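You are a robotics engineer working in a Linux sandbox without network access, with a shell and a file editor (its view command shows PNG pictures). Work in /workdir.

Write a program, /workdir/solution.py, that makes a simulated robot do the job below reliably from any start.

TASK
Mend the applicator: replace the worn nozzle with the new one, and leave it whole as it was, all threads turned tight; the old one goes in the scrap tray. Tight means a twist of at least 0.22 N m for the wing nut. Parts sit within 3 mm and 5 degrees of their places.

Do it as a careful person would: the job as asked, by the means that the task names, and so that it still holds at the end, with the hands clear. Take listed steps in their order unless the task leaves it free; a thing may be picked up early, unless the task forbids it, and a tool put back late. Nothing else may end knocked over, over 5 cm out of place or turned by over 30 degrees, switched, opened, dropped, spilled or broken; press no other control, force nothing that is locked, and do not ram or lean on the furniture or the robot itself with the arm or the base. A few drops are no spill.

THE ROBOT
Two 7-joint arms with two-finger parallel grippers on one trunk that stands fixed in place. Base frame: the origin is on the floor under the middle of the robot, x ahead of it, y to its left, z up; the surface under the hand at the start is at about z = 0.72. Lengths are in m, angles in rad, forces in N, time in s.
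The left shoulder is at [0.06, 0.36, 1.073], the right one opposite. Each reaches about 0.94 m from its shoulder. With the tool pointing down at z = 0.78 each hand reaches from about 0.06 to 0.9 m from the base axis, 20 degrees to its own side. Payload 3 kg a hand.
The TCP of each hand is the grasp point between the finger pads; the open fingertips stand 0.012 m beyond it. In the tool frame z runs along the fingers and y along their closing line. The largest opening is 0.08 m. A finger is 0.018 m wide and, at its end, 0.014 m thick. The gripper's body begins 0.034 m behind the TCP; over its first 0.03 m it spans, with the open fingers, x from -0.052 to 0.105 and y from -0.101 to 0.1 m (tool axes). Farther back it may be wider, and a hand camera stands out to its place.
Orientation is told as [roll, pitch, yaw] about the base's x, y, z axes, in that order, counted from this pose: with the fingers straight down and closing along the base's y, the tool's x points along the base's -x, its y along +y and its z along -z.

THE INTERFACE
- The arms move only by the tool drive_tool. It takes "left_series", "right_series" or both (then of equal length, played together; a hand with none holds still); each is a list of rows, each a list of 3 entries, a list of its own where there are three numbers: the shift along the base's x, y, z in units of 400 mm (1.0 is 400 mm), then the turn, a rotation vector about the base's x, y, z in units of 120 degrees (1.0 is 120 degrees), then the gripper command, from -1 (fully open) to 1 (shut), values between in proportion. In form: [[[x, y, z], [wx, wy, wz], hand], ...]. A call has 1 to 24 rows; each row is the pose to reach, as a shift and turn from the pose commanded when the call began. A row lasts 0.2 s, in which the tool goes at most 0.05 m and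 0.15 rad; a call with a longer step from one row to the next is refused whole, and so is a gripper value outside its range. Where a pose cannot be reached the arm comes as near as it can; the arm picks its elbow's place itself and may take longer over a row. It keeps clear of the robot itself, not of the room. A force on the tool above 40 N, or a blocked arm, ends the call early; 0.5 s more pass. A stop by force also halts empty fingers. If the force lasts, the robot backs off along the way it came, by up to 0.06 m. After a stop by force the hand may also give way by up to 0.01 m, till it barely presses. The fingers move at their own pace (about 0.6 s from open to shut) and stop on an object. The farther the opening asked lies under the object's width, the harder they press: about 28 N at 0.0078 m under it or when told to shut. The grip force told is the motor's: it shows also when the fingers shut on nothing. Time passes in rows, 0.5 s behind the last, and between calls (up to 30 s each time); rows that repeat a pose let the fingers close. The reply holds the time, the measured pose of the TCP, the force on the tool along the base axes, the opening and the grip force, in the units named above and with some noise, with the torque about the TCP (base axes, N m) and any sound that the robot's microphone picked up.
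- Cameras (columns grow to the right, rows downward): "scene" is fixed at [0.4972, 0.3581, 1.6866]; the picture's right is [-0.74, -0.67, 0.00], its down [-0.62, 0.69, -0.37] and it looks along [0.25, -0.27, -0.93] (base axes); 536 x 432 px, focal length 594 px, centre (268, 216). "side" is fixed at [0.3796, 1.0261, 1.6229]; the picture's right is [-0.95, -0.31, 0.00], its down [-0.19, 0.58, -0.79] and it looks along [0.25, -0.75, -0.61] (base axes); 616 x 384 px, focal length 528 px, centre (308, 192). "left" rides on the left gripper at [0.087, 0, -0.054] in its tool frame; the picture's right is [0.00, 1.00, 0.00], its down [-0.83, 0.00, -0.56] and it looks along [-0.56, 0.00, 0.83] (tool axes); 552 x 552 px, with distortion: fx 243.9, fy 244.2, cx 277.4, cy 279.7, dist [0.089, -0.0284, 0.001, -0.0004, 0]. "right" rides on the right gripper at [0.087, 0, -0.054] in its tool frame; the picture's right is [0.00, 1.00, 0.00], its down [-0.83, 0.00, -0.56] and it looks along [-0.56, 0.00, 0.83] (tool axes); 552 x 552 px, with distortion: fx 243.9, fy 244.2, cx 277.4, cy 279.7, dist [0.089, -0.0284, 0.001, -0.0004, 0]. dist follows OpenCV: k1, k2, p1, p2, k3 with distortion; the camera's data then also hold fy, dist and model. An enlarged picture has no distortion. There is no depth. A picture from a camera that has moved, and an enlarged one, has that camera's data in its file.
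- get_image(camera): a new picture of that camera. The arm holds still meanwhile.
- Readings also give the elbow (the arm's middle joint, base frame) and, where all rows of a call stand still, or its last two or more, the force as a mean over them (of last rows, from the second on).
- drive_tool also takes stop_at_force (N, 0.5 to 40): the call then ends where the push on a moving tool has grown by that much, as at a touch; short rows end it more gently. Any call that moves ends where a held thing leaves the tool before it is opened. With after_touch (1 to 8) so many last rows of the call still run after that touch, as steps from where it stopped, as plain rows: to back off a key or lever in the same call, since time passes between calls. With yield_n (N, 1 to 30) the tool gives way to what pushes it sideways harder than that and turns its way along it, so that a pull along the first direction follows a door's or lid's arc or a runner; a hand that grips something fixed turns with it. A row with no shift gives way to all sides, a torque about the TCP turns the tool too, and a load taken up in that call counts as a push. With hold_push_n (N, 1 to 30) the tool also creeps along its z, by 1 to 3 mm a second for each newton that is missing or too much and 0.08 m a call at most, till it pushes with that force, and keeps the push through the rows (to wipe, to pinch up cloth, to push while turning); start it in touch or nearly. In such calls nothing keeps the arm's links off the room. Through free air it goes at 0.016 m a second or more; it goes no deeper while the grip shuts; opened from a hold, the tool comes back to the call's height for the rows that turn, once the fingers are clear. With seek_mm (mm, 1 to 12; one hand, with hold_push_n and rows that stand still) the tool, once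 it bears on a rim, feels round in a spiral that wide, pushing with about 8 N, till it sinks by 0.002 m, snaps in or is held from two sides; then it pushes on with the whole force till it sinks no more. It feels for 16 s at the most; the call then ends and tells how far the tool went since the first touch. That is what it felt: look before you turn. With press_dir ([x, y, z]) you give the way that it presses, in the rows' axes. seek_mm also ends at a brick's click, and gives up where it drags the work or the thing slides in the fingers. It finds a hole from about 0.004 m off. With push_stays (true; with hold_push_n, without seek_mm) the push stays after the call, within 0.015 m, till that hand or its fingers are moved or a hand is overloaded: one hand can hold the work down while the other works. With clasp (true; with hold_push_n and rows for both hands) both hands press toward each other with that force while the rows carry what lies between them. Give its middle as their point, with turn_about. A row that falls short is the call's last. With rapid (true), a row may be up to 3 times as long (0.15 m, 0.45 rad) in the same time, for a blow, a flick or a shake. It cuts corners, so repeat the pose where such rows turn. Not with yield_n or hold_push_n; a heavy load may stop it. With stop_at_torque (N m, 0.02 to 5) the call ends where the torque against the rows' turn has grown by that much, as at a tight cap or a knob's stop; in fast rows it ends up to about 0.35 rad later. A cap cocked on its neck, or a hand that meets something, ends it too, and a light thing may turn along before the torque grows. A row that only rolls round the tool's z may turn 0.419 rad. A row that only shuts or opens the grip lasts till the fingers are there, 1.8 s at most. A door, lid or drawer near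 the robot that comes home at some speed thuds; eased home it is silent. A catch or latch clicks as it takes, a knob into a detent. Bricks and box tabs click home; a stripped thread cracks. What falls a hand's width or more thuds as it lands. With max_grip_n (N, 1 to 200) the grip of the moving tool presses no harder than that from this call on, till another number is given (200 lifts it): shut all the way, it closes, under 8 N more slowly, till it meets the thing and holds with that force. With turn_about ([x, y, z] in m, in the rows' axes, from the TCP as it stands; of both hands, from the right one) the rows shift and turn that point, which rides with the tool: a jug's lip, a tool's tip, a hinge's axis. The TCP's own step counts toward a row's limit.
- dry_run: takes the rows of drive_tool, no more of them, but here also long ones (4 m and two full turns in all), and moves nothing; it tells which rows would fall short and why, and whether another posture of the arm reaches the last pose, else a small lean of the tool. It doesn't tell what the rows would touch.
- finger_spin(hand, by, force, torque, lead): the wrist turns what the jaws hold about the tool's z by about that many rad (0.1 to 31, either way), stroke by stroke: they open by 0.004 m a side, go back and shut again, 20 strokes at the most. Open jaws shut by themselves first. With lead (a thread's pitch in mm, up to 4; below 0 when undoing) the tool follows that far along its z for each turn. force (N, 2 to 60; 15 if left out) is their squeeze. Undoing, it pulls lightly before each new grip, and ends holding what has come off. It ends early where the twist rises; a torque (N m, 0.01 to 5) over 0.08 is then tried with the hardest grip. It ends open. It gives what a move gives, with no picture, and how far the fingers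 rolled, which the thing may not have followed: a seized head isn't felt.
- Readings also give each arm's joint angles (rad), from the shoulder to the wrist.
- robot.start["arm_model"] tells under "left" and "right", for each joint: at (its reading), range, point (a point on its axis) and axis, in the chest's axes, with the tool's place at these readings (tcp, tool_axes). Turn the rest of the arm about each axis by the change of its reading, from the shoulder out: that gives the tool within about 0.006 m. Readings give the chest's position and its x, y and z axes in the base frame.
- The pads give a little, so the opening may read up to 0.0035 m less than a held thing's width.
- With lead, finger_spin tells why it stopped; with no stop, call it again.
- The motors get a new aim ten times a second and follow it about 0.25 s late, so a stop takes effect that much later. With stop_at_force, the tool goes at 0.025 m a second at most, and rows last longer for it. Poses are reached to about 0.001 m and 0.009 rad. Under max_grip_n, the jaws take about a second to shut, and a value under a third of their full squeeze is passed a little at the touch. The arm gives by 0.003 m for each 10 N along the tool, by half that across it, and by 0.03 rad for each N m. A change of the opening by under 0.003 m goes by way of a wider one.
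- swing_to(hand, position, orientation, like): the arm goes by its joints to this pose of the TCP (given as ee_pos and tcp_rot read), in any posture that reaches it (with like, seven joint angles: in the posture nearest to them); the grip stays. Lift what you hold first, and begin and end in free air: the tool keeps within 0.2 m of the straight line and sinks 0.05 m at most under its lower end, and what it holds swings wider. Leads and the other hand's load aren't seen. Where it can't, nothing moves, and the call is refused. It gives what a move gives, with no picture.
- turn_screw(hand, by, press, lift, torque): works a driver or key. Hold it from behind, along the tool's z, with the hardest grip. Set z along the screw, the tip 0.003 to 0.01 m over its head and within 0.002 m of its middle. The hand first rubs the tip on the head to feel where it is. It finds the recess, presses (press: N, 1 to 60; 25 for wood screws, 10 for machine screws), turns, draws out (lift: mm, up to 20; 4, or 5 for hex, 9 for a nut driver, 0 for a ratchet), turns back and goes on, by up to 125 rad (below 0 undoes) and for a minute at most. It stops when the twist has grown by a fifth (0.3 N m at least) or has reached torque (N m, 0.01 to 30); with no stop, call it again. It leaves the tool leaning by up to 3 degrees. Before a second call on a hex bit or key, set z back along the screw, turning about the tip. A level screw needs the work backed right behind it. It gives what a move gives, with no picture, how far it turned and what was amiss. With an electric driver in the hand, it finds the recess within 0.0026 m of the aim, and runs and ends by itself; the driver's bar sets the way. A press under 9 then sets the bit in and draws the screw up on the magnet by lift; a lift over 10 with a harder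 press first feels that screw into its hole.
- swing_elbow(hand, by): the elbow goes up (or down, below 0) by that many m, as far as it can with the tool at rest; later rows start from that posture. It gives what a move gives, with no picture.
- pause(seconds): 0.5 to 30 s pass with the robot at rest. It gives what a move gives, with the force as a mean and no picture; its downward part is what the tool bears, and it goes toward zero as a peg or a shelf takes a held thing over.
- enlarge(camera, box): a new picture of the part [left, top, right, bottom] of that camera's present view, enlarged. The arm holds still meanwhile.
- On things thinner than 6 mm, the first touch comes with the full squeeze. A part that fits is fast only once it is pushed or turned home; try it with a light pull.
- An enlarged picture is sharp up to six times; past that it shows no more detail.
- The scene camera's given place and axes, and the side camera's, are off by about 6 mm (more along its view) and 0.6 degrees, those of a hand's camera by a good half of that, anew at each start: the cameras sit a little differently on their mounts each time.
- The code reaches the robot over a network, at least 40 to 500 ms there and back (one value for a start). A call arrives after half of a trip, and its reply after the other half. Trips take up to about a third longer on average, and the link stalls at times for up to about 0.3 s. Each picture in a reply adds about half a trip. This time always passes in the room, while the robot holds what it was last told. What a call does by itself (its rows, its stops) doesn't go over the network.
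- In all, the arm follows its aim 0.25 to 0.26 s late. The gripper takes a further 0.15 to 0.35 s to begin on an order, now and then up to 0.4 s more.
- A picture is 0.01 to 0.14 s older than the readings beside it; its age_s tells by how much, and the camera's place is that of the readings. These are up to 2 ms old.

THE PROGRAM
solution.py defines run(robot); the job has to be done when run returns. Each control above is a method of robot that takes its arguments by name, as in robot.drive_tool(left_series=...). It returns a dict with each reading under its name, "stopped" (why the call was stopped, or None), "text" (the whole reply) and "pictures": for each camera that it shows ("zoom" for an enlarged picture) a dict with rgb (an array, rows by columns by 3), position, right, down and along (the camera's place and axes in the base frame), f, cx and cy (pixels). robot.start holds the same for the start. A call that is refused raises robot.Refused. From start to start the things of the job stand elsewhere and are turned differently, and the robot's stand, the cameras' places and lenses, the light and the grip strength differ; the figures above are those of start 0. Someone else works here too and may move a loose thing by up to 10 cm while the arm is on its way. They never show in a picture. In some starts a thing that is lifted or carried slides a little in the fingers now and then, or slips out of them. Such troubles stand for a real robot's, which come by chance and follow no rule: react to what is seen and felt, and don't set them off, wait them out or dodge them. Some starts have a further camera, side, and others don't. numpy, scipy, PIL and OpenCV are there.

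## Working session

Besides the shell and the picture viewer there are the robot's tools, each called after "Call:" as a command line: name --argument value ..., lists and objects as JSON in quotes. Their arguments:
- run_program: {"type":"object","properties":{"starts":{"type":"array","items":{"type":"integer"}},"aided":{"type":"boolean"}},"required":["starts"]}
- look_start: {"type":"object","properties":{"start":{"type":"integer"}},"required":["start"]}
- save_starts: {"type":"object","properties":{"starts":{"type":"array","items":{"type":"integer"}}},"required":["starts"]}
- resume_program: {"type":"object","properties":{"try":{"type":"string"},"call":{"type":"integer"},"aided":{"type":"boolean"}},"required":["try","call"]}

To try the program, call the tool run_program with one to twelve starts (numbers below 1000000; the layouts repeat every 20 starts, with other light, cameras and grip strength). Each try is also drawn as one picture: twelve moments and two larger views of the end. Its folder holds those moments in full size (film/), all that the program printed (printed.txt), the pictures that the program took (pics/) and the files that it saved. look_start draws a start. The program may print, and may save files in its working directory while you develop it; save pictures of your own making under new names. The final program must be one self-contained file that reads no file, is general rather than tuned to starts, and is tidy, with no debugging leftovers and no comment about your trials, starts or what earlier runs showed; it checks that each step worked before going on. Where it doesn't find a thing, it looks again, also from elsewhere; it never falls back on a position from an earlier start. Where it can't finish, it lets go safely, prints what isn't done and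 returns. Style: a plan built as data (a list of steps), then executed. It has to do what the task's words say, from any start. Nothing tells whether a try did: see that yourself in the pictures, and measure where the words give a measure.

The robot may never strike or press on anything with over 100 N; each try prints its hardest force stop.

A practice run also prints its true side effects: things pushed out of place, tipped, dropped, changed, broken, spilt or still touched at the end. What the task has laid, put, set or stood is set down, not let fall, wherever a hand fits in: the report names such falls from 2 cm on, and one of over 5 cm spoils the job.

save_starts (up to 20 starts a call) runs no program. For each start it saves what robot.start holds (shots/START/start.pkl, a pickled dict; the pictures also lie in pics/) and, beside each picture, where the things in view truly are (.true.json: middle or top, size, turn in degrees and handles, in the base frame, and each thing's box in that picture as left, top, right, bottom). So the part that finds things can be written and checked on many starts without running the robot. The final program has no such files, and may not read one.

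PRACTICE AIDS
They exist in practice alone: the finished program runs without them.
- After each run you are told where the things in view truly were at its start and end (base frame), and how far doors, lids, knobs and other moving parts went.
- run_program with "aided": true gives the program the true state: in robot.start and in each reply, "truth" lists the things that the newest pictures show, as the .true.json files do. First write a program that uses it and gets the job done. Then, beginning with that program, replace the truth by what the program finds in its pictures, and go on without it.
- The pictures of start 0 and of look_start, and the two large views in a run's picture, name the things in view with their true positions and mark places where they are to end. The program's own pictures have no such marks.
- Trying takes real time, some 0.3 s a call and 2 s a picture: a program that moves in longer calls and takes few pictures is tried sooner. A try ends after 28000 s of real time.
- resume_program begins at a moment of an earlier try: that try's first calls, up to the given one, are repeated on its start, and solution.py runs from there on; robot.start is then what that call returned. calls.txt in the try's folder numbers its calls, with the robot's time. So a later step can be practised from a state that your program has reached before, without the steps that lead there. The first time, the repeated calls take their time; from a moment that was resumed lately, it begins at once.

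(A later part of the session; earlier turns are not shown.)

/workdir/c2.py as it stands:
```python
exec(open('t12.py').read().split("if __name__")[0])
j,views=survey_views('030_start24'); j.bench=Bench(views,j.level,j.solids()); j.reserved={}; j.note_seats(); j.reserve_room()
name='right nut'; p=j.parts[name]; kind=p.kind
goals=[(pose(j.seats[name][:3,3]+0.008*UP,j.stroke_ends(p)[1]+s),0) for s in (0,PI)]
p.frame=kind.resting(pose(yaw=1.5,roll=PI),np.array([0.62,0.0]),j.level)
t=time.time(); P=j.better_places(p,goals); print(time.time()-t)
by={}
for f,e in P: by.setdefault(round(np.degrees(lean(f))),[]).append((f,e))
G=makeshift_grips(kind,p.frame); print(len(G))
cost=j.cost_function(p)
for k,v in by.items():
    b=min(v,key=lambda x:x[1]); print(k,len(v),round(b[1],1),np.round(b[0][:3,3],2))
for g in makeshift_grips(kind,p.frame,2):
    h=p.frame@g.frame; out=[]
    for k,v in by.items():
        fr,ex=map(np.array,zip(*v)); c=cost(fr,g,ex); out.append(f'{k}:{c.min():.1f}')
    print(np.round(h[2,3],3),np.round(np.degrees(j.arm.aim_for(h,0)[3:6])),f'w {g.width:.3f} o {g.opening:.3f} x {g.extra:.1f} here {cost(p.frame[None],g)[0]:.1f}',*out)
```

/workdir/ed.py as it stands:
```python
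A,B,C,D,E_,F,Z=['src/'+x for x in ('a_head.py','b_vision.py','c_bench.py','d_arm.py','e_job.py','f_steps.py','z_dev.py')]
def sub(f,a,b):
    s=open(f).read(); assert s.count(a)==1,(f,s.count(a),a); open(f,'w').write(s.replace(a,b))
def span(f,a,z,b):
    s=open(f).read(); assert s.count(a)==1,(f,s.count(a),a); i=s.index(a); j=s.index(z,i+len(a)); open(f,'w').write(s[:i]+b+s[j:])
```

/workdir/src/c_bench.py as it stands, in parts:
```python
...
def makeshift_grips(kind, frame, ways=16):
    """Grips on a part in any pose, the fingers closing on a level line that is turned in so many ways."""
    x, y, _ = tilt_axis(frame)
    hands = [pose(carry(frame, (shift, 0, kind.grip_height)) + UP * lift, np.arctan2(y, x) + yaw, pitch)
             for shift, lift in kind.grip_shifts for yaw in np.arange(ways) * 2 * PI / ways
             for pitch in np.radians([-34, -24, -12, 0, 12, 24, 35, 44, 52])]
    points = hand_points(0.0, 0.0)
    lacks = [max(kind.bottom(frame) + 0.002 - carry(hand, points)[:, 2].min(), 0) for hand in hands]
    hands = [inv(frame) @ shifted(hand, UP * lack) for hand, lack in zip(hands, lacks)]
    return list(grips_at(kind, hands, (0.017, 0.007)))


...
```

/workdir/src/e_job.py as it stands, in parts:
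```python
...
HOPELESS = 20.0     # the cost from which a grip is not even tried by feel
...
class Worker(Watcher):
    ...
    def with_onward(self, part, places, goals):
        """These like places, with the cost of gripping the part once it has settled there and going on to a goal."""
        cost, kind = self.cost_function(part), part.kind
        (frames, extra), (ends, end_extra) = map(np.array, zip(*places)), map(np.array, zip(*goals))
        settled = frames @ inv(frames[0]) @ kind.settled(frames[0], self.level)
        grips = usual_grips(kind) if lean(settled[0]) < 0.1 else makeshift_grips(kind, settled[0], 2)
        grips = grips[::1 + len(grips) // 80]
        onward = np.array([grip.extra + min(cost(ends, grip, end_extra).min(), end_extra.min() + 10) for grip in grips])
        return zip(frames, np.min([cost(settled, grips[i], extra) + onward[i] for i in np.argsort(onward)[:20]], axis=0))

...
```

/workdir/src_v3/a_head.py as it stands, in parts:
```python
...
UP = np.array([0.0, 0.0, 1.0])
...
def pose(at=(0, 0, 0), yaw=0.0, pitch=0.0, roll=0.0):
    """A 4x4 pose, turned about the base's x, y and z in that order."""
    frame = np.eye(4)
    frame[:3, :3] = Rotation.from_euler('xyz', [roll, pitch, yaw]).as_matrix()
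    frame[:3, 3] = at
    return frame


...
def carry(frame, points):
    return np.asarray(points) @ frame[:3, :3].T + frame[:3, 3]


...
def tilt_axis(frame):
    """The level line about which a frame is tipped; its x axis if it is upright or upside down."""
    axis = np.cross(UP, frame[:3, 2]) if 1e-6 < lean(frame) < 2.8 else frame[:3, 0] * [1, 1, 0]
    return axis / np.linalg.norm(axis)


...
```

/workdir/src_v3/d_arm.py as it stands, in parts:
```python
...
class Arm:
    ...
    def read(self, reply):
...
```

```bash
cd /workdir && cat src/b_vision.py; cat exp/drops.py exp/loop.py; cat ev.sh brief.sh
```

```text
# ---------------------------------------------------------------- pictures

# The rules take a pixel's redness, blueness and lightness (logarithms, counted from the bench
# top's), and whether the applicator's steel lies behind it.
COLOURS = {
    'wood': lambda red, blue, light, steel:
        (np.abs(red + 0.3 * blue) < 0.08) & between(blue, -0.22, 0.10) & (light > -0.7),
    'blue': lambda red, blue, light, steel: blue - red > 0.85,
    'orange': lambda red, blue, light, steel: (red > 0.28) & yellowish(red, blue, light),
    'red': lambda red, blue, light, steel: (red > 0.42) & ~yellowish(red, blue, light),
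    'black': lambda red, blue, light, steel:
        between(blue, np.minimum(0.185 + 0.25 * light, 0.19), 0.35 - 0.35 * light.clip(max=0))
        & (red < 0.3) & (~steel | (light < -0.75)),
    'grey': lambda red, blue, light, steel:
        between(blue - 0.05 * light, 0.07, np.where(steel, 0.19, 0.35)) & between(red, -0.22, 0.38) & (light < 0.2),
}


def between(values, low, high):
    return (values > low) & (values < high)


def yellowish(red, blue, light):
    return blue < np.minimum(-0.12 + 0.25 * light, 0.4 - red).clip(-0.8, -0.12)


def bench_colour(picture):
    """The colour of the bench top, which fills much of this picture."""
    pixels = cv2.blur(picture['rgb'].astype(np.float32), (5, 5))[::4, ::4].reshape(-1, 3) + 1
    red, green, blue = np.log(pixels).T
    tan = pixels[between(red - green, 0.05, 0.35) & between(green - blue, 0.12, 0.5) & (green > np.percentile(green, 40))]
    tints = np.log(tan[:, ::2] / tan[:, 1:2])
    return np.median(tan[np.linalg.norm(tints - np.median(tints, axis=0), axis=1) < 0.06], axis=0)


def finger_pieces(opening):
    """The two fingers in the hand's frame (origin at the TCP, z back toward the wrist)."""
    gap = opening / 2
    finger = np.vstack([box((-0.009, 0.009), (gap, gap + 0.014), (-0.012, 0.009)),
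                        box((-0.011, 0.011), (gap + 0.004, gap + 0.026), (0.036,))])
    return [finger, finger * [1, -1, 1]]


def camera_frame(picture):
    """The pose that a picture gives for its camera."""
    axes = np.column_stack([picture[name] for name in ('right', 'down', 'along')])
    frame = pose(picture['position'])
    frame[:3, :3] = Rotation.from_matrix(axes).as_matrix()
    return frame


def widened(mask, pixels):
    return cv2.dilate(mask.astype(np.uint8), cv2.getStructuringElement(cv2.MORPH_ELLIPSE, (2 * pixels + 1,) * 2)) > 0


def borders(mask):
    return cv2.findContours(mask.astype(np.uint8), cv2.RETR_EXTERNAL, cv2.CHAIN_APPROX_NONE)[0]


def filled(mask):
    return cv2.drawContours(np.zeros(mask.shape, np.uint8), borders(mask), -1, 1, cv2.FILLED) > 0


class View:
    """One picture of the hand camera, and what can be measured in it."""

    def __init__(self, picture, mount, correction, opening, wood):
        self.sharp = (picture['rgb'] * (120 / wood)).astype(np.float32)
        red, green, blue = np.moveaxis(np.log(cv2.GaussianBlur(self.sharp, (0, 0), 0.8) / 120 + 0.04), 2, 0)
        self.tones = red - green, blue - green, np.maximum(np.maximum(red, green), blue)
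        self.size = red.shape
        self.steel = np.zeros(self.size, bool)
        self.focal = np.array([picture['f'], picture.get('fy', picture['f'])])
        self.centre = np.array([picture['cx'], picture['cy']]) - 0.5
        self.dist = np.array(picture.get('dist', np.zeros(5)), float)
        self.told = camera_frame(picture)
        self.hand, self.opening = self.told @ inv(mount), opening
        self.masks, self.lookalikes = {}, {}
        self.correct(correction)

    def correct(self, correction):
        """Apply the camera's correction and mark the pixels that the hand itself hides."""
        self.camera = self.told @ correction
        self.blind = np.ones(self.size, bool)
        self.blind[3:-3, 3:-3] = False
        self.blind |= self.draw(finger_pieces(self.opening), self.hand, grow=4)
        self.blind[int(self.project(carry(self.hand, [(-0.010, 0, 0.033)]))[0, 1]):] = True

    def project(self, points):
        local = (np.asarray(points) - self.camera[:3, 3]) @ self.camera[:3, :3]
        x, y = (local[:, :2] / np.maximum(local[:, 2:], 1e-3)).T
        k1, k2, p1, p2, k3 = self.dist
        r2 = np.minimum(x * x + y * y, 2.8)
        radial = 1 + r2 * (k1 + r2 * (k2 + r2 * k3))
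        bent = np.column_stack([x * radial + 2 * p1 * x * y + p2 * (r2 + 2 * x * x),
                                y * radial + p1 * (r2 + 2 * y * y) + 2 * p2 * x * y])
        return np.clip(bent * self.focal + self.centre, -5000, 5000)

    def distance(self, point):
        """How far a point is from the camera; a metre more if it is out of sight."""
        return np.linalg.norm(point - self.camera[:3, 3]) + 1 - self.at(~self.blind, [point])[0]

    def straighten(self, pixels):
        """Pixels as points on the ideal image plane at distance 1."""
        matrix = np.array([[self.focal[0], 0, self.centre[0]], [0, self.focal[1], self.centre[1]], [0, 0, 1]])
        return cv2.undistortPoints(np.array(pixels, float).reshape(-1, 1, 2), matrix, self.dist).reshape(-1, 2)

    def draw(self, shape, frame, grow=0):
        """The pixels that a shape covers, with a rim of so many more."""
        canvas = np.zeros(self.size, np.uint8)
        for piece in shape:
            hull = cv2.convexHull(np.round(self.project(carry(frame, piece)) * 16).astype(np.int32))
            cv2.fillConvexPoly(canvas, hull, 1, shift=4)
            if grow:
                cv2.polylines(canvas, [hull], True, 1, thickness=2 * grow, shift=4)
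        return canvas > 0

    def at(self, mask, points):
        """A mask's values where these points show; zero outside the picture."""
        cols, rows = np.round(self.project(points)).astype(int).T
        inside = between(rows, -1, self.size[0]) & between(cols, -1, self.size[1])
        return mask[rows * inside, cols * inside] * inside

    def cover(self, solids, kind, frame):
        """The pixels where these (shape, frame) pairs may hide a part."""
        pieces = [carry(where, piece) for shape, where in solids for piece in shape]
        eye, farthest = self.camera[:3, 3], kind.centre(frame)
        return self.draw([piece for piece in pieces if piece[:, 2].max() > kind.bottom(frame) + 0.003
                          and np.min((piece - farthest) @ (farthest - eye)) < 0], np.eye(4), grow=1)

    def blind_to(self, colour):
        """The pixels that tell nothing about a colour: the hand's, and those of known things that resemble it."""
        return self.blind | self.lookalikes.get(colour, False)

    def mask(self, colour):
        """The pixels of a colour, without specks."""
        if colour not in self.masks:
            found = COLOURS[colour](*self.tones, self.steel).astype(np.uint8)
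            found = cv2.morphologyEx(found, cv2.MORPH_CLOSE, np.ones((3, 3)))
            self.masks[colour] = cv2.morphologyEx(found, cv2.MORPH_OPEN, np.ones((3, 3))) > 0
        return self.masks[colour] & ~self.blind_to(colour)

    def edge(self, kind, frame, reach, most=240):
        """Straightened points on the border of a part's colour near its outline, finer than a pixel."""
        near = self.draw(kind.shape, frame, grow=reach)
        contours = [c[:, 0] for c in borders(self.mask(kind.colour) & near) if len(c) >= 12]
        if not contours:
            return np.zeros((0, 2))
        points = np.vstack(contours)
        along = np.vstack([np.roll(c, -3, axis=0) - np.roll(c, 3, axis=0) for c in contours])
        keep = np.flatnonzero(~widened(self.blind_to(kind.colour) | ~near, 2)[points[:, 1], points[:, 0]] & along.any(1))
        if len(keep) < 8:
            return np.zeros((0, 2))
        keep = keep[::1 + len(keep) // most]
        outward = along[keep, ::-1] * [-1, 1] / np.linalg.norm(along[keep], axis=1, keepdims=True)
        points = points[keep] + 0.5 * outward
        steps = np.linspace(-2.5, 2.5, 11)
        for _ in range(2):
            across = (points[:, None] + steps[:, None] * outward[:, None]).astype(np.float32)
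            profile = cv2.remap(self.sharp, across[..., 0], across[..., 1], cv2.INTER_LINEAR)
            contrast = profile[:, :1] - profile[:, -1:]
            share = ((profile - profile[:, -1:]) * contrast).sum(2) / ((contrast ** 2).sum(2) + 1)
            width = (share[:, 1:] + share[:, :-1]).sum(1) / 2 * (steps[1] - steps[0])
            points += np.clip(steps[0] + width, -1.2, 1.2)[:, None] * outward
        return self.straighten(points)

    def gaps(self, edge, kind, frame, camera=None):
        """How far, in pixels, straightened edge points lie from a part's outline or nearest crease."""
        camera = self.camera if camera is None else camera

        def outside(piece):
            local = (carry(frame, piece) - camera[:3, 3]) @ camera[:3, :3]
            flat = local[:, :2] / np.maximum(local[:, 2:], 5e-3)
            hull = flat[cv2.convexHull(flat.astype(np.float32), returnPoints=False)[:, 0]]
            sides = np.roll(hull, -1, axis=0) - hull
            normals = sides[:, ::-1] * [1, -1] / (np.linalg.norm(sides, axis=1, keepdims=True) + 1e-12)
            return (edge @ normals.T - (hull * normals).sum(1)).max(1)

        gaps = np.min([outside(piece) for piece in kind.shape], axis=0)
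        for other in map(outside, kind.creases):
            gaps = np.where(np.abs(other) < np.abs(gaps), other, gaps)
        return gaps * self.focal[0]


# ---------------------------------------------------------------- finding parts

TYPICAL_CHANGE = np.array([0.001] * 3 + [0.03] * 3)


def fit(kind, frame, views, axes=LEVEL, yaw=0.0):
    """Move a pose along the given axes (level ones, turned by yaw) until its outline fits the views."""
    axes = list(axes)
    for reach, tolerance in ((16, 4.0), (7, 0.8)):
        edges = [view.edge(kind, frame, reach) for view in views]
        about = pose(kind.centre(frame), yaw)
        local = inv(about) @ frame

        def moved(steps):
            change = np.zeros(6)
            change[axes] = steps * TYPICAL_CHANGE[axes]
            return about @ nudge(change) @ local

        def misfit(steps):
            return np.concatenate([view.gaps(edge, kind, moved(steps)) for view, edge in zip(views, edges)]
                                  + [0.3 * steps])

        frame = moved(least_squares(misfit, np.zeros(len(axes)), loss='cauchy', f_scale=tolerance, max_nfev=15).x)
    return frame


def roughness(kind, frame, views):
    """How far, in pixels, the colour's border lies from a pose's outline; strays count little."""
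    gaps = np.concatenate([view.gaps(view.edge(kind, frame, 16), kind, frame) for view in views])
    return float(np.minimum(np.abs(gaps), 3.0).mean()) if len(gaps) > 20 else 3.0


def agreement(kind, frame, views, solids=()):
    """The overlap (0 to 1) of a pose's outline with the part's colour; less if little of it is in sight."""
    both = either = in_sight = 0
    for view in views:
        clear = ~view.blind_to(kind.colour)
        share = view.at(clear, carry(frame, kind.points[::5])).mean()
        if share < 0.2:
            continue
        drawn = view.draw(kind.shape, frame) & clear
        near = view.draw(kind.shape, frame, grow=3 + int(0.2 * np.sqrt(drawn.sum())))
        seen = filled(view.mask(kind.colour) & near) & clear
        unhidden = drawn & (seen | ~view.cover(solids, kind, frame))
        both += np.count_nonzero(drawn & seen)
        either += np.count_nonzero(unhidden | seen)
        in_sight += share * unhidden.sum() / max(drawn.sum(), 1)
    return both / max(either, 100) * min(in_sight / min(0.45 * len(views), 1.3), 1)


def seen_in_hand(kind, frame, view, axes):
    """A gripped part's pose: the expected one, unless the picture plainly shows it elsewhere."""
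    starts = [shifted(frame, view.hand[:3, 0] * off) for off in ((-0.004, 0.0, 0.004) if 0 in axes else (0.0,))]
    best = min((fit(kind, start, [view], axes, heading(view.hand)) for start in starts),
               key=lambda other: roughness(kind, other, [view]))
    plainly = roughness(kind, best, [view]) < 0.75 * roughness(kind, frame, [view]) - 0.1
    near = np.linalg.norm(kind.centre(best) - kind.centre(frame)) < 0.02
    return best if plainly and near else frame


SPACE = np.stack(np.mgrid[0.46:0.98:0.006, -0.40:0.56:0.006, 0.004:0.15:0.006], axis=-1) + BENCH_ABOUT * UP


def clumps(kind, views, solids, empty):
    """The middles of the likeliest places, in the empty part of SPACE, where the views show a part's colour."""
    points, votes = SPACE[empty], np.zeros(empty.shape)
    for view in views:
        shown = widened(filled(view.mask(kind.colour)), 1)
        unknown = np.any([view.blind_to(kind.colour)] + [view.draw(shape, frame) for shape, frame in solids], axis=0)
        votes[empty] += view.at(np.where(shown, 1, np.where(unknown, 0, -2)), points)
    votes = np.clip(votes - 1, 0, 3)
    radius = np.linalg.norm(kind.corners - kind.middle, axis=1).max()
    for _ in range(4):
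        density = ndimage.gaussian_filter(votes, radius / 0.018, mode='constant')
        if density.max() < 0.01:
            return
        centre = SPACE.reshape(-1, 3)[density.argmax()]
        for _ in range(3):
            ball = np.linalg.norm(SPACE - centre, axis=3) < 1.2 * radius
            centre = np.average(SPACE[ball], axis=0, weights=votes[ball] + 1e-6)
        votes[ball] = 0
        yield centre


def guesses(kind, views, centre, rests):
    """For each way of lying, a few poses at this centre that start from the one most filled with colour."""
    def filling(frame):
        return sum(view.at(view.mask(kind.colour), carry(frame, kind.points[::3])).mean() for view in views)

    for rest in rests:
        lying = 0 < rest < PI
        for spin in (0.0, PI / 2) if lying and kind.period == PI else (0.0,):
            frames = [pose(centre, yaw, roll=rest) @ pose(-kind.middle, spin)
                      for yaw in np.arange(0, 2 * PI if lying else kind.period, PI / 8)]
            yield from frames[np.argmax([filling(frame) for frame in frames]) % 4::4]


def locate(kind, views, solids, level, centre, fallen):
    """(agreement, pose) pairs, best first, for a part near a centre.

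    A part that has not fallen stands upright on the level; a fallen one may lie anyhow and on anything.
    """
    def scored(frames, doubt=0.0):
        return best_first((agreement(kind, frame, views, solids) - doubt, frame) for frame in frames)

    frames = guesses(kind, views, centre, kind.rests if fallen else (0.0,))
    if not fallen:
        return scored(fit(kind, frame, views) for _, frame in scored(kind.settled(f, level) for f in frames)[:2])
    loose = scored(fit(kind, frame, views, FREE) for _, frame in scored(frames))
    loose = scored((fit(kind, fit(kind, frame, views, FREE), views, FREE) for _, frame in loose[:4]), 0.035)
    return best_first(loose + scored(fit(kind, kind.settled(frame, level), views) for _, frame in loose) + scored(
        (fit(kind, kind.settled(frame, kind.bottom(frame)), views, (0, 1, 2, 5)) for _, frame in loose), 0.02))


def best_first(pairs):
    return sorted(pairs, key=lambda pair: -pair[0])


def calibrate(views, plate):
    """The plate's pose at its known height, and the camera's correction, from views all round it."""
    edges = [view.edge(CLAMP_PLATE, plate, 14, most=400) for view in views]
    scale = np.array([0.001, 0.001, 0.01] + [0.001] * 3 + [0.004] * 3)

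    def poses(steps):
        x, y, yaw, *correction = steps * scale
        return plate @ pose((x, y, 0), yaw), nudge(correction)

    def misfit(steps):
        frame, correction = poses(steps)
        return np.concatenate([view.gaps(edge, CLAMP_PLATE, frame, view.told @ correction)
                               for view, edge in zip(views, edges)] + [0.3 * steps[3:]])

    steps = np.zeros(9)
    for tolerance in (4.0, 1.0, 0.4):
        steps = least_squares(misfit, steps, loss='cauchy', f_scale=tolerance, max_nfev=30).x
    return poses(steps)
SKIP=('run the','tighten','try the','inspect')
_done={}
def DROPS(spy,k):
    """drop each step's part once, at a random row of its first long carry"""
    rows=k['left_series']; key=spy.step
    if len(k)>1 or len(rows)<7 or rows[0][2]<0.9 or _done.get(key): return None
    rng=np.random.default_rng(int(abs(spy.start['right_ee_pos'][0])*1e4)+spy.n)
    _done[key]=1
    if rng.random()>PROB: return None
    return int(rng.integers(1,max(len(rows)-3,2)))
PROB=0.6
MAXCPU=600; MAXCALLS=1000
_left={'n':None}
def DROPS(spy,k):
    rows=k['left_series']
    if _left['n'] is None or len(k)>1 or rows[0][2]<0.9: return None
    if _left['n']>=len(rows): _left['n']-=len(rows); return None
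    at=_left['n']; _left['n']=None
    return at
def EXPERIMENT(job):
    rng=np.random.default_rng(int(abs(SPY.start['right_ee_pos'][0])*1e4))
    for step in PLAN[:3]: carry_out(job,step)
    name=('left nut','right nut')[rng.integers(2)]
    job.unscrew(name); nut=job.parts[name]
    def back(job):
        job.find_nut(name); high=job.stroke_ends(nut)[1]
        if name in job.on_stud: job.unscrew(name); return
        start=job.seats[name][:3,3]+UP*0.024
        places=[(pose(start,high+spin),0.0) for spin in WING_NUT.spins]
        job.take(nut,places)
        if _left.pop('arm',None): _left['n']=int(rng.integers(2,22))
        job.travel(job.aim_to_put(min(places,key=lambda p:abs(job.aim_to_put(p[0]).yaw-high))[0]))
    try:
        for cycle in range(2):
            _left['n']=int(rng.integers(0,14))
            ok=carry_out(job,Step('aside',Job.remove_nut,(name,))); print('aside',ok,SPY.n)
            if not ok: break
            _left['n']=None; _left['arm']=1
            ok=carry_out(job,Step('back',back)); print('back',ok,SPY.n)
            if not ok: break
        _left['n']=None
        job.let_go(); job.withdraw()
    except (Budget,Trouble) as e: print('ENDED',repr(e))
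MAXCPU=420; MAXCALLS=600
#!/bin/bash
# ev.sh run [n] : events without drives
grep -v "  drive\|check_hold  \|picture$\|turn_nut False" runs/$1/log.txt | sed 's/np.float64//g' | cut -c1-${W:-190} | tail -n +${3:-1} | head -${2:-40}
#!/bin/bash
# brief.sh run : troubles, moves, slides, seeks
for r in "$@"; do echo "## $r $(tail -1 runs/$r/log.txt | cut -c1-14)"; grep "TROUBLE\|MOVED\|passed its limit\|seek_mm\|False.*agree\|spot\|left the\|thud\|crack\|sound\|heard" runs/$r/log.txt | cut -c1-${W:-210}
grep "check_hold\|check_grip" runs/$r/log.txt | python3 -c "
import sys,re
for l in sys.stdin:
    m=re.search(r'lean ([\d.]+) \| err \[([^]]*)\] true yaw \S+ tilt (\d+)',l)
    if m and (max(abs(float(x)) for x in m.group(2).split())>2.5 or abs(float(m.group(1))-int(m.group(3)))>3): print('SLID?',l[:170].rstrip())
"; done
```

```bash
cd /workdir && python - <<'E'
exec(open('ed.py').read())
sub(C,"""    \"\"\"Grips on a part in any pose, the fingers closing on a level line that is turned in so many ways.\"\"\"
    x, y, _ = tilt_axis(frame)
    hands = [pose(carry(frame, (shift, 0, kind.grip_height)) + UP * lift, np.arctan2(y, x) + yaw, pitch)""","""    \"\"\"Grips on a part in any pose, the fingers closing on its tilt axis or on level lines turned from that.\"\"\"
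    x, y, _ = tilt_axis(frame)
    hands = [pose(carry(frame, (shift, 0, kind.grip_height)) + UP * lift, np.arctan2(-x, y) + yaw, pitch)""")
sub(E_,"""        onward = np.array([grip.extra + min(cost(ends, grip, end_extra).min(), end_extra.min() + 10) for grip in grips])
""","""        onward = np.array([grip.extra + min(cost(ends, grip, end_extra).min(), end_extra.min() + HOPELESS)
                           for grip in grips])
""")
E
cat t12.py | head -40; time python c2.py | cut -c1-200 | head -60
```

```text
exec(open('tv.py').read())
def survey_views(run):
    R='runs/'+run; fs=sorted(f[:-4] for f in glob.glob(R+'/v*.jpg'))
    VD=[vload(f) for f in fs if pickle.load(open(f+'.pkl','rb'))['app'] is None]
    j=jload(sorted(glob.glob(R+'/state*.pkl'))[1]); views=[v for v,d in VD]
    for v in views: v.correct(j.correction); j.mark_known(v)
    return j,views
if __name__=='__main__':
    ims=[]
    for run in ('030_start21','030_start26','030_start30','030_start31'):
        j,views=survey_views(run)
        for w,s in ((0.04,1.8),(0.06,4),(0.2,4)):
            Bench.WALL0=w
            src=open('src/c_bench.py').read().replace('self.WALL + self.SLOPE * inward',f'{w}+{s}*inward'); ns=dict(globals()); exec(src,ns)
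            b=ns['Bench'](views,j.level,j.solids()); ims.append(mapim(b.painted(b.ground,j.obstacles())[25:130,50:230],k=3))
    mosaic(ims,3,'view/a.png')
    cv2.imwrite('view/b.png',cv2.resize(cv2.imread('shots/1/pics/000_side.png') if glob.glob('shots/1/pics/000_side.png') else cv2.imread('start0/pics/000_side.png'),None,fx=2,fy=2))
14.618635416030884
576
0 1500 1.9 [ 0.59 -0.04  0.72]
6 1500 2.4 [ 0.59 -0.04  0.72]
13 1500 2.9 [ 0.59 -0.04  0.72]
127 1500 10.2 [ 0.59 -0.03  0.75]
180 1500 16.0 [ 0.59 -0.02  0.75]
0.737 [ -4. -34.   0.] w 0.037 o 0.054 x 0.0 here 14.3 0:100.0 6:100.0 13:100.0 127:100.0 180:16.7
0.737 [ -4. -34.   0.] w 0.037 o 0.044 x 1.5 here 14.3 0:100.0 6:100.0 13:100.0 127:100.0 180:16.7
0.737 [ -4. -24.   0.] w 0.037 o 0.054 x 0.0 here 0.4 0:100.0 6:100.0 13:100.0 127:100.0 180:16.5
0.737 [ -4. -24.   0.] w 0.037 o 0.044 x 1.5 here 0.4 0:100.0 6:100.0 13:100.0 127:100.0 180:16.5
0.736 [ -4. -12.  -0.] w 0.037 o 0.054 x 0.0 here 0.2 0:100.0 6:100.0 13:100.0 127:37.2 180:16.3
0.736 [ -4. -12.  -0.] w 0.037 o 0.044 x 1.5 here 0.2 0:100.0 6:100.0 13:100.0 127:37.2 180:16.3
0.734 [-4.  0.  0.] w 0.037 o 0.054 x 0.0 here 0.0 0:100.0 6:100.0 13:100.0 127:28.4 180:16.1
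0.734 [-4.  0.  0.] w 0.037 o 0.044 x 1.5 here 0.0 0:100.0 6:100.0 13:100.0 127:28.4 180:16.1
0.736 [-4. 12.  0.] w 0.037 o 0.054 x 0.0 here 0.2 0:100.0 6:100.0 13:100.0 127:19.8 180:16.3
0.736 [-4. 12.  0.] w 0.037 o 0.044 x 1.5 here 0.2 0:100.0 6:100.0 13:100.0 127:19.8 180:16.3
0.737 [-4. 24.  0.] w 0.037 o 0.054 x 0.0 here 0.4 0:100.0 6:100.0 13:100.0 127:11.7 180:16.5
0.737 [-4. 24.  0.] w 0.037 o 0.044 x 1.5 here 0.4 0:100.0 6:100.0 13:100.0 127:11.7 180:16.5
0.737 [-4. 35.  0.] w 0.037 o 0.054 x 0.0 here 11.0 0:100.0 6:100.0 13:100.0 127:11.0 180:16.7
0.737 [-4. 35.  0.] w 0.037 o 0.044 x 1.5 here 11.0 0:100.0 6:100.0 13:100.0 127:11.0 180:16.7
0.737 [-4. 44. -0.] w 0.037 o 0.054 x 0.0 here 100.0 0:100.0 6:100.0 13:100.0 127:10.8 180:17.2
0.737 [-4. 44. -0.] w 0.037 o 0.044 x 1.5 here 100.0 0:100.0 6:100.0 13:100.0 127:10.8 180:17.2
0.737 [-4. 52.  0.] w 0.037 o 0.054 x 0.0 here 100.0 0:100.0 6:100.0 13:100.0 127:10.7 180:17.4
0.737 [-4. 52.  0.] w 0.037 o 0.044 x 1.5 here 100.0 0:100.0 6:100.0 13:100.0 127:10.7 180:17.4
0.737 [-184.  -34.    0.] w 0.037 o 0.054 x 0.0 here 9.6 0:100.0 6:100.0 13:100.0 127:10.6 180:16.8
0.737 [-184.  -34.    0.] w 0.037 o 0.044 x 1.5 here 9.6 0:100.0 6:100.0 13:100.0 127:10.6 180:16.8
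0.737 [-184.  -24.    0.] w 0.037 o 0.054 x 0.0 here 0.6 0:100.0 6:100.0 13:100.0 127:10.7 180:16.4
0.737 [-184.  -24.    0.] w 0.037 o 0.044 x 1.5 here 0.6 0:100.0 6:100.0 13:100.0 127:10.7 180:16.4
0.736 [-184.  -12.    0.] w 0.037 o 0.054 x 0.0 here 0.3 0:100.0 6:100.0 13:100.0 127:12.4 180:16.2
0.736 [-184.  -12.    0.] w 0.037 o 0.044 x 1.5 here 0.3 0:100.0 6:100.0 13:100.0 127:12.4 180:16.2
0.734 [-184.    0.    0.] w 0.037 o 0.054 x 0.0 here 0.1 0:100.0 6:100.0 13:100.0 127:13.0 180:16.0
0.734 [-184.    0.    0.] w 0.037 o 0.044 x 1.5 here 0.1 0:100.0 6:100.0 13:100.0 127:13.0 180:16.0
0.736 [-184.   12.    0.] w 0.037 o 0.054 x 0.0 here 0.3 0:100.0 6:100.0 13:100.0 127:29.5 180:16.2
0.736 [-184.   12.    0.] w 0.037 o 0.044 x 1.5 here 0.3 0:100.0 6:100.0 13:100.0 127:29.5 180:16.2
0.737 [-184.   24.    0.] w 0.037 o 0.054 x 0.0 here 0.6 0:100.0 6:100.0 13:100.0 127:100.0 180:16.4
0.737 [-184.   24.    0.] w 0.037 o 0.044 x 1.5 here 0.6 0:100.0 6:100.0 13:100.0 127:100.0 180:16.4
0.737 [-184.   35.    0.] w 0.037 o 0.054 x 0.0 here 0.9 0:100.0 6:100.0 13:100.0 127:100.0 180:16.6
0.737 [-184.   35.    0.] w 0.037 o 0.044 x 1.5 here 0.9 0:100.0 6:100.0 13:100.0 127:100.0 180:16.6
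0.737 [-184.   44.    0.] w 0.037 o 0.054 x 0.0 here 10.4 0:100.0 6:100.0 13:100.0 127:100.0 180:17.2
0.737 [-184.   44.    0.] w 0.037 o 0.044 x 1.5 here 10.4 0:100.0 6:100.0 13:100.0 127:100.0 180:17.2
0.737 [-184.   52.    0.] w 0.037 o 0.054 x 0.0 here 100.0 0:100.0 6:100.0 13:100.0 127:100.0 180:17.3
0.737 [-184.   52.    0.] w 0.037 o 0.044 x 1.5 here 100.0 0:100.0 6:100.0 13:100.0 127:100.0 180:17.3
0.737 [ -4. -34.   0.] w 0.037 o 0.054 x 0.0 here 14.3 0:100.0 6:100.0 13:100.0 127:100.0 180:16.7
0.737 [ -4. -34.   0.] w 0.037 o 0.044 x 1.5 here 14.3 0:100.0 6:100.0 13:100.0 127:100.0 180:16.7
0.737 [ -4. -24.   0.] w 0.037 o 0.054 x 0.0 here 0.4 0:100.0 6:100.0 13:100.0 127:100.0 180:16.5
0.737 [ -4. -24.   0.] w 0.037 o 0.044 x 1.5 here 0.4 0:100.0 6:100.0 13:100.0 127:100.0 180:16.5
0.736 [ -4. -12.  -0.] w 0.037 o 0.054 x 0.0 here 0.2 0:100.0 6:100.0 13:100.0 127:37.2 180:16.3
0.736 [ -4. -12.  -0.] w 0.037 o 0.044 x 1.5 here 0.2 0:100.0 6:100.0 13:100.0 127:37.2 180:16.3
0.734 [-4.  0.  0.] w 0.037 o 0.054 x 0.0 here 0.0 0:100.0 6:100.0 13:100.0 127:28.4 180:16.1
0.734 [-4.  0.  0.] w 0.037 o 0.044 x 1.5 here 0.0 0:100.0 6:100.0 13:100.0 127:28.4 180:16.1
0.736 [-4. 12.  0.] w 0.037 o 0.054 x 0.0 here 0.2 0:100.0 6:100.0 13:100.0 127:19.8 180:16.3
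0.736 [-4. 12.  0.] w 0.037 o 0.044 x 1.5 here 0.2 0:100.0 6:100.0 13:100.0 127:19.8 180:16.3
0.737 [-4. 24.  0.] w 0.037 o 0.054 x 0.0 here 0.4 0:100.0 6:100.0 13:100.0 127:11.7 180:16.5
0.737 [-4. 24.  0.] w 0.037 o 0.044 x 1.5 here 0.4 0:100.0 6:100.0 13:100.0 127:11.7 180:16.5
0.737 [-4. 35.  0.] w 0.037 o 0.054 x 0.0 here 11.0 0:100.0 6:100.0 13:100.0 127:11.0 180:16.7
0.737 [-4. 35.  0.] w 0.037 o 0.044 x 1.5 here 11.0 0:100.0 6:100.0 13:100.0 127:11.0 180:16.7
0.737 [-4. 44. -0.] w 0.037 o 0.054 x 0.0 here 100.0 0:100.0 6:100.0 13:100.0 127:10.8 180:17.2
0.737 [-4. 44. -0.] w 0.037 o 0.044 x 1.5 here 100.0 0:100.0 6:100.0 13:100.0 127:10.8 180:17.2
0.737 [-4. 52.  0.] w 0.037 o 0.054 x 0.0 here 100.0 0:100.0 6:100.0 13:100.0 127:10.7 180:17.4
real	0m31.792s
user	0m25.262s
sys	0m6.660s
```

```bash
cd /workdir && export OMP_NUM_THREADS=1 OPENBLAS_NUM_THREADS=1; (timeout 560 python chain.py 'left nut' 6 030_start20 030_start22 > /tmp/ch1.txt 2>&1 &); timeout 560 python chain.py 'right nut' 6 030_start24 030_start27 > /tmp/ch2.txt 2>&1; sleep 5; cat /tmp/ch1.txt /tmp/ch2.txt
```

```text
start20 90@0.67,0.14: drag 90(4) 6(1) | 180@0.57,0.34: 127(1) 13(0) | 90w@0.65,0.22: 90(1) 13(0) | 90@0.62,0.03: 90(0) 6(1) | 180@0.63,0.03: 127(2) 13(1) | 90w@0.62,0.32: 13(0)
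start24 90@0.63,0.09: 90(0) 13(1) | 180@0.67,0.15: 180(4) 127(0) 13(1) | 90w@0.75,-0.02: 90(0) 13(1) | 90@0.77,-0.04: 90(1) 90(0) 13(1) | 180@0.69,-0.03: 127(1) 90(0) 13(1) | 90w@0.64,0.01: 90(0) 13(1)
start27 90@0.55,-0.03: 13(1) | 180@0.75,0.24: HOPELESS | 90w@0.56,0.20: 13(1) | 90@0.57,0.06: 13(0) | 180@0.68,-0.10: 127(1) 13(1) | 90w@0.64,0.13: 13(5)
[(1, 4), (2, 4), (3, 3), (99, 1)] 247s
```

```bash
cd /workdir && export OMP_NUM_THREADS=1 OPENBLAS_NUM_THREADS=1; cat /tmp/ch1.txt; (timeout 560 python chain.py 'worn nozzle' 4 030_start20 030_start22 > /tmp/ch1b.txt 2>&1 &); timeout 560 python chain.py 'new nozzle' 4 030_start24 030_start27 > /tmp/ch2.txt 2>&1; sleep 15; cat /tmp/ch1.txt /tmp/ch1b.txt /tmp/ch2.txt
```

```text
start20 90@0.67,0.14: drag 90(4) 6(1) | 180@0.57,0.34: 127(1) 13(0) | 90w@0.65,0.22: 90(1) 13(0) | 90@0.62,0.03: 90(0) 6(1) | 180@0.63,0.03: 127(2) 13(1) | 90w@0.62,0.32: 13(0)
start20 90@0.67,0.14: drag 90(4) 6(1) | 180@0.57,0.34: 127(1) 13(0) | 90w@0.65,0.22: 90(1) 13(0) | 90@0.62,0.03: 90(0) 6(1) | 180@0.63,0.03: 127(2) 13(1) | 90w@0.62,0.32: 13(0)
start22 90@0.63,0.07: 13(2) | 180@0.70,0.16: 180(3) 180(0) 127(1) 90(0) 90(0) 13(2) | 90w@0.66,0.11: 13(2) | 90@0.73,0.15: drag 90(1) drag drag drag drag drag drag 90(0) 13(2) | 180@0.63,0.32: drag 127(5) 90(0) 90(0) 13(2) | 90w@0.70,0.14: 90(4) 13(2)
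[(1, 3), (2, 5), (3, 1), (5, 1), (6, 1), (9, 1)] 505s
start20 37@0.67,0.14: 13(5) | 107@0.57,0.34: 37(1) 0(0) | 37@0.65,0.22: 0(0) | 107@0.62,0.03: 107(0) 13(1)
start24 37@0.63,0.09: 0(1) | 107@0.67,0.15: 107(0) 13(1) | 37@0.75,-0.02: 0(0) | 107@0.77,-0.04: 107(1) 13(1)
start27 37@0.62,0.23: 0(0) | 107@0.55,-0.03: 37(1) 0(0) | 37@0.63,0.16: 0(0) | 107@0.56,0.20: 37(0) 0(0)
[(1, 4), (2, 4)] 385s
```

```bash
cd /workdir && cat t11.py; export OMP_NUM_THREADS=1 OPENBLAS_NUM_THREADS=1; (timeout 500 python t11.py 030_start20 030_start21 030_start22 030_start23 030_start24 030_start25 > /tmp/a1.txt 2>&1 &) ; timeout 500 python t11.py 030_start26 030_start27 030_start28 030_start29 030_start30 030_start31 > /tmp/a2.txt 2>&1; sleep 10; cat /tmp/a1.txt /tmp/a2.txt | cut -c1-220
```

```text
# offline: where would the nuts and the plate be put on each layout
exec(open('t12.py').read().split("if __name__")[0])
ims=[]
for run in sys.argv[1:]:
    j,views=survey_views(run); j.bench=Bench(views,j.level,j.solids())
    j.reserved={}; j.bumps=[]; j.note_seats()
    j.reserve_room(); out=f'{run} app {j.applicator[1,3]:.2f} noz {np.round(j.parts["new nozzle"].frame[:2,3],2)} plate {np.round(j.reserved[j.parts["clamp plate"]][1][:2,3],2)} {np.degrees(heading(j.reserved[j.parts["clamp plate"]][1])):.0f}'
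    for n in STUD_SIDE:
        p=j.parts[n]; p.frame=shifted(p.frame,UP*0.022); j.held=p; j.grip=pose(UP*0.019); j.width=0.017; j.arm.at=j.arm.at.but(opening=0.017)
        g=Grip(j.grip,0.017,0.034,0); c,_,_,fr=j.best_move(p,[g],j.free_places(p),held=True); j.held=None; p.frame=fr
        out+=f' | {np.round(fr[:2,3],2)} {c:.1f}'
    p=j.parts['clamp plate']; c,_,g,fr=j.best_move(p,usual_grips(CLAMP_PLATE),j.free_places(p)); p.frame=fr; out+=f' | plate {np.round(fr[:2,3],2)} {c:.1f}'
    p=j.parts['worn nozzle']; c,_,g,fr=j.best_move(p,usual_grips(WORN_NOZZLE),j.tray_places()); out+=f' worn {c:.1f}'; p.frame=fr; j.reserved={}
    p=j.parts['new nozzle']; c,_,g,fr=j.best_move(p,usual_grips(NEW_NOZZLE),[(j.seats['new nozzle']@pose(yaw=y),0) for y in NEW_NOZZLE.spins]); out+=f' noz {c:.1f}'
    ims.append(mapim(j.bench.painted(j.bench.ground,j.obstacles())[25:125,50:200],k=2))
    p.frame=fr; p=j.parts['clamp plate']; out+=f' back {j.best_move(p,usual_grips(CLAMP_PLATE),[(j.applicator,0)])[0]:.1f}'; p.frame=j.applicator
    for n in STUD_SIDE:
        p=j.parts[n]; hi=j.stroke_ends(p)[1]; out+=f' {j.best_move(p,usual_grips(WING_NUT),[(pose(j.seats[n][:3,3]+0.008*UP,hi+s),0) for s in (0,PI)])[0]:.1f}'; p.frame=j.seats[n]
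    print(out,flush=True)
mosaic(ims,4,'view/places.png')
030_start20 app 0.25 noz [0.61 0.14] plate [0.62 0.01] -90 | [0.63 0.28] 2.7 | [0.58 0.23] 3.7 | plate [0.62 0.01] 6.3 worn 0.0 noz 0.0 back 3.3 0.5 0.6
030_start21 app 0.25 noz [0.67 0.25] plate [0.61 0.13] -90 | [0.59 0.27] 4.4 | [0.72 0.11] 2.8 | plate [0.61 0.13] 5.9 worn 0.1 noz 0.0 back 3.3 0.5 1.8
030_start22 app 0.25 noz [0.6  0.24] plate [0.66 0.11] 0 | [0.71 0.03] 5.9 | [0.57 0.17] 6.3 | plate [0.66 0.11] 7.2 worn 0.0 noz 0.0 back 4.2 0.6 0.6
030_start23 app 0.20 noz [0.6  0.07] plate [0.73 0.03] 45 | [0.63 0.21] 1.8 | [ 0.62 -0.04] 2.9 | plate [0.73 0.03] 6.7 worn 0.9 noz 0.0 back 3.3 0.6 0.6
030_start24 app 0.20 noz [0.66 0.2 ] plate [0.66 0.03] -90 | [0.58 0.11] 4.0 | [0.76 0.02] 3.3 | plate [0.66 0.03] 5.5 worn 0.3 noz 0.0 back 3.2 0.6 0.9
030_start25 app 0.20 noz [0.63 0.02] plate [0.74 0.03] -45 | [0.63 0.21] 1.7 | [0.63 0.15] 1.6 | plate [0.74 0.03] 6.5 worn 0.2 noz 0.0 back 3.2 0.6 0.6
030_start26 app 0.15 noz [0.66 0.1 ] plate [ 0.62 -0.04] -90 | [0.58 0.17] 3.2 | [ 0.73 -0.01] 3.7 | plate [ 0.62 -0.04] 6.3 worn 1.2 noz 0.0 back 3.2 0.6 1.8
030_start27 app 0.15 noz [0.61 0.2 ] plate [0.58 0.08] -90 | [ 0.62 -0.09] 5.5 | [ 0.63 -0.15] 5.4 | plate [0.58 0.08] 7.5 worn 0.1 noz 0.0 back 3.2 0.6 0.6
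030_start28 app 0.20 noz [0.82 0.06] plate [0.66 0.03] -90 | [0.63 0.21] 1.7 | [0.63 0.15] 1.6 | plate [0.66 0.03] 5.5 worn 1.7 noz 0.7 back 3.2 0.6 0.6
030_start29 app 0.20 noz [0.59 0.21] plate [0.6  0.07] -90 | [0.69 0.06] 5.3 | [ 0.6 -0.1] 4.7 | plate [0.6  0.07] 6.4 worn 0.2 noz 0.0 back 3.2 1.7 0.6
030_start30 app 0.20 noz [0.77 0.32] plate [0.63 0.06] -90 | [0.63 0.21] 1.7 | [0.73 0.03] 1.9 | plate [0.63 0.06] 5.6 worn 0.8 noz 1.2 back 3.3 0.6 0.6
030_start31 app 0.15 noz [0.82 0.1 ] plate [0.58 0.17] -90 | [ 0.62 -0.09] 5.5 | [ 0.63 -0.15] 5.1 | plate [0.58 0.17] 8.1 worn 0.0 noz 1.6 back 3.3 0.6 0.6
```

```bash
cd /workdir && cat src/z_dev.py | head -140; grep -l "left the tool" runs/0[12]*/log.txt runs/030*/log.txt runs/032*/log.txt | wc -l; grep -c "left the tool" runs/030*/log.txt
```

```text
# ======== development logging ========
import pickle as _pk, time as _time
_plain_run = run
NAMES={'left nut':'wing nut','right nut':'wing nut'}
SKIP=()
RESUME=None
EXPERIMENT=None
STOP_AFTER=None
LOST=None
FIRST=None
THREAD=40.8
CASES=()
MAXCALLS=900
MAXCPU=700
CALL=None
DROPS=None      # function(spy, rows) -> row index at which to let go, or None
KEEP=('correction','applicator','seats','undone','thread','on_stud','mount','grip','bumps','wood','width','firm')
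class Budget(Exception): pass
class Spy:
    def __init__(s, r):
        s.r=r; s.start=r.start; s.Refused=r.Refused; s.n=0; s.truth=r.start.get('truth'); s.t=0; s.log=open('log.txt','w'); s.np=0; s.last={}; s.step=''
    def say(s,*a): print(f'[{s.n} {s.t:.0f}s]',*a,file=s.log,flush=True)
    def get_image(s,**k):
        s.n+=1; r=s.r.get_image(**k); s.truth=r.get('truth',s.truth); s.np+=1
        p=dict(r['pictures'][k['camera']]); 
        cv2.imwrite(f'v{s.n:03d}.jpg',p['rgb'][:,:,::-1],[1,95]); del p['rgb']
        j=s.job
        _pk.dump(dict(pic=p,truth=s.truth,mount=j.mount,corr=j.correction,opening=j.arm.at.opening,app=j.applicator,parts={n:q.frame for n,q in j.parts.items()},lost=[n for n,q in j.parts.items() if q.lost],held=j.held and j.held.name,grip=j.grip),open(f'v{s.n:03d}.pkl','wb'))
        s.say('picture'); return r
    def drive_tool(s,**k):
        at=DROPS(s,k) if DROPS and s.job.held and 'left_series' in k else None
        if at is not None:
            rows=k['left_series']; s.say('INJECT DROP',s.job.held.name,at,len(rows))
            for r in rows[at:at+3]: r[2]=float(max(1-(s.job.width+0.022)/0.04,-1))
            rows=rows[:at+3]; k['left_series']=(rows+[[rows[-1][0],rows[-1][1],1.0]]*2)[:24]
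        s.n+=1; r=s.r.drive_tool(**k); s.truth=r.get('truth',s.truth); s.t=r['time_s']
        s.watch()
        if at is not None: r['stopped']='the held thing left the tool; the commanded pose is now the measured one'
        extra=[x[:150] for x in r['text'].split('\n') if not x.startswith(('left_','right_','chest','time_s','stops so','left joints allow','right joints allow'))]
        extra.insert(0,np.round(r['left_joint angles'],1).tolist())
        if s.n>MAXCALLS or _time.process_time()>MAXCPU: s.say('BUDGET'); raise Budget
        s.say('  drive',len(k.get('left_series',[])),{a:b for a,b in k.items() if 'series' not in a} or '',r['left_ee_pos'],r['left_tcp_rot'],'F',r['left_wrist_force'],'T',r['left_wrist_torque'][2],'w',r['left_grip_width'],extra or '')
        return r
    def swing_to(s,**k):
        s.n+=1; r=s.r.swing_to(**k); s.t=r['time_s']; s.say('  SWING',r['left_ee_pos'],r['left_tcp_rot'],np.round(r['left_joint angles'],1).tolist(),r['stopped']); return r
    def watch(s):
        j=s.job; held=j.held and NAMES.get(j.held.name,j.held.name)
        for t in s.truth or []:
            n=t['name']; c=np.array(t.get('centre',t.get('top')))
            if n=='wing nut': continue
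            if n in s.last and n!=held and np.linalg.norm(c-s.last[n])>0.004: s.say('MOVED',n,s.last[n],'->',c,t.get('yaw'),t.get('tilt'))
            s.last[n]=c
    def err(s,part):
        if part is None or part.frame is None: return ''
        c=carry(part.frame,part.kind.middle); out=f'{part.name} at {np.round(c,4)} yaw {np.degrees(heading(part.frame)):.1f} lean {np.degrees(lean(part.frame)):.1f}'
        T=[t for t in s.truth or [] if t['name']==NAMES.get(part.name,part.name)]
        if T:
            t=min(T,key=lambda t:np.linalg.norm(t['centre']-c))
            out+=f" | err {np.round((c-t['centre'])*1000,1)} true yaw {t['yaw']} tilt {t['tilt']}"
        return out
def _wrap(cls,name,spy):
    f=getattr(cls,name)
    def g(self,*a,**k):
        part=next((x for x in a if isinstance(x,Part)),None) or self.held; t0=_time.process_time()
        try: r=f(self,*a,**k)
        except Trouble as t: spy.say(name,'TROUBLE',t); raise
        if name=='sightings': spy.say(name,part.name,f'{_time.process_time()-t0:.1f}s',[(round(float(s),2),np.round(part.kind.centre(fr),3).tolist(),round(np.degrees(lean(fr)))) for s,fr in r[:5]]); return r
        if name=='best_move':
            if r.grip is None: return r
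            h0=part.frame@r.grip.frame; h1=r.place@r.grip.frame; d=lambda h: np.round(np.degrees(self.arm.aim_for(h,0)[3:6])).tolist()
            spy.say(name,part.name,f'{_time.process_time()-t0:.1f}s cost {r.cost:.1f}/{r.crowding:.1f} w {r.grip.width:.3f}',np.round(h0[:3,3],3),d(h0),'->',np.round(h1[:3,3],3),d(h1),'tilt',round(np.degrees(lean(r.place)))); return r
        spy.say(name,r if isinstance(r,(bool,np.bool_)) else '',spy.err(part),f'agree {spy.ag:.2f}' if name in('confirm',) else '', 'inhand '+str(np.round(inv(self.grip)[:3,3]*1000,1)) if name in('check_grip','take') and self.held else '', np.round(self.seats[part.name][:2,3],4) if name=='turn_nut' else '')
        return r
    setattr(cls,name,g)
def run(robot):
    global agreement
    spy=Spy(robot); spy.ag=spy.sc=0; globals()['SPY']=spy
    if CASES:
        import re as _re
        def far(c):
            l=[l for l in open('/workdir/runs/'+c[0].split('/')[0]+'/log.txt') if l.startswith(f'[{c[2]} ') and '  drive' in l][0]
            return np.linalg.norm(np.array(eval(_re.search(r'\[0\.[^]]*\]',l).group(0)))-robot.start['left_ee_pos'])
        globals().update(zip(('RESUME','LOST','CALL','FIRST','STOP_AFTER'),min(CASES,key=far)))
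    if RESUME:
        import re as _re
        base=_pk.load(open('/workdir/shots/%d/start.pkl'%(int(_re.search(r'start(\d+)',RESUME).group(1))%20),'rb'))
        spy.start={**base,**robot.start,'pictures':base['pictures']}; globals()['BASE']=base
        spy.n=int(_re.search(r'state(\d+)',RESUME).group(1))
    for n in ('confirm','examine','search','sightings','best_move','take','drag_clear','check_grip','release','see_wings','turn_nut','check_hold'): _wrap(Job,n,spy)
    ag=agreement
    def agreement(*a): spy.ag=ag(*a); return spy.ag
    init=Job.__init__
    def init2(self,r):
        init(self,r); spy.job=self
        if RESUME:
            words,st,parts,bench,held,aim=_pk.load(open('/workdir/runs/'+RESUME+'.pkl','rb'))
            src=st.pop('src',RESUME.split('/')[0]); spy.src=src
            for n in st.pop('lost',[]): self.parts[n].lost=True
            self.thread.update(st.pop('thread'))
            st.pop('reserved',None); self.__dict__.update(st)
            if 'nozzle' in self.seats: self.seats['new nozzle']=self.seats['worn nozzle']=self.seats['nozzle']
            if self.wood is None: self.wood=bench_colour({'rgb':cv2.imread(f'/workdir/runs/{src}/v003.jpg')[:,:,::-1]})
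            for n,fr in parts.items(): self.parts[n].frame=fr
            self.bench=Bench.__new__(Bench); self.bench.__dict__.update(bench); self.held=held and self.parts[held]; self.arm.aim=Aim(*aim)
            self.arm.read(r.start); self.arm.first_joints=np.array(BASE['left_joint angles'])
            if self.held and not self.width: self.width,self.firm=self.arm.at.opening,True
            words=words.replace('put the left nut aside','unscrew the left nut and put it aside').replace('put the right nut aside','unscrew the right nut and put it aside')
            ws=[s.words for s in PLAN]
            if EXPERIMENT is None: del PLAN[:ws.index(FIRST) if FIRST else ws.index(words)+1]
            if LOST:
                self.arm.aim=self.arm.at; self.held=None; p=self.parts[LOST]; p.lost=True; p.frame=pose(self.arm.at[:3],heading(p.frame)); spy.n=CALL
                if LOST in self.thread and not self.thread[LOST]: self.thread[LOST]=self.undone[LOST]=THREAD
                self.on_stud.discard(LOST); self.recover()
    Job.__init__=init2
    global carry_out
    co=carry_out
    def carry_out(job,step):
        spy.say('=====',step.words); spy.step=step.words; r=co(job,step)
        st={k:v for k,v in job.__dict__.items() if k in KEEP}; st['lost']=[n for n,p in job.parts.items() if p.lost]
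        if RESUME: st['src']=spy.src
        _pk.dump((step.words,st,{n:p.frame for n,p in job.parts.items()},job.bench and job.bench.__dict__,job.held and job.held.name,tuple(job.arm.aim)),open(f'state{spy.n:03d}.pkl','wb'))
        return r
    import builtins
    globals()['print']=lambda *a,**k: None if str(a[0]).startswith('done:') else builtins.print(*a,**k)
    if EXPERIMENT:
        job=Job(spy); EXPERIMENT(job); return
    for i,s in enumerate(PLAN):
        if SKIP and s.words.startswith(SKIP): PLAN[i]=Step(s.words,(lambda job,*a: job.leave_nut()) if s.words.startswith('run the') else (lambda job,*a: None))
    if STOP_AFTER: del PLAN[[s.words for s in PLAN].index(STOP_AFTER)+1:]
    try: _plain_run(spy)
    except Budget: print('BUDGET USED UP')
10
runs/030_start20/log.txt:1
runs/030_start21/log.txt:0
runs/030_start22/log.txt:0
runs/030_start23/log.txt:3
runs/030_start24/log.txt:0
runs/030_start25/log.txt:0
runs/030_start26/log.txt:0
runs/030_start27/log.txt:0
runs/030_start28/log.txt:0
runs/030_start29/log.txt:1
runs/030_start30/log.txt:0
runs/030_start31/log.txt:0grep: runs/032*/log.txt: No such file or directory
```

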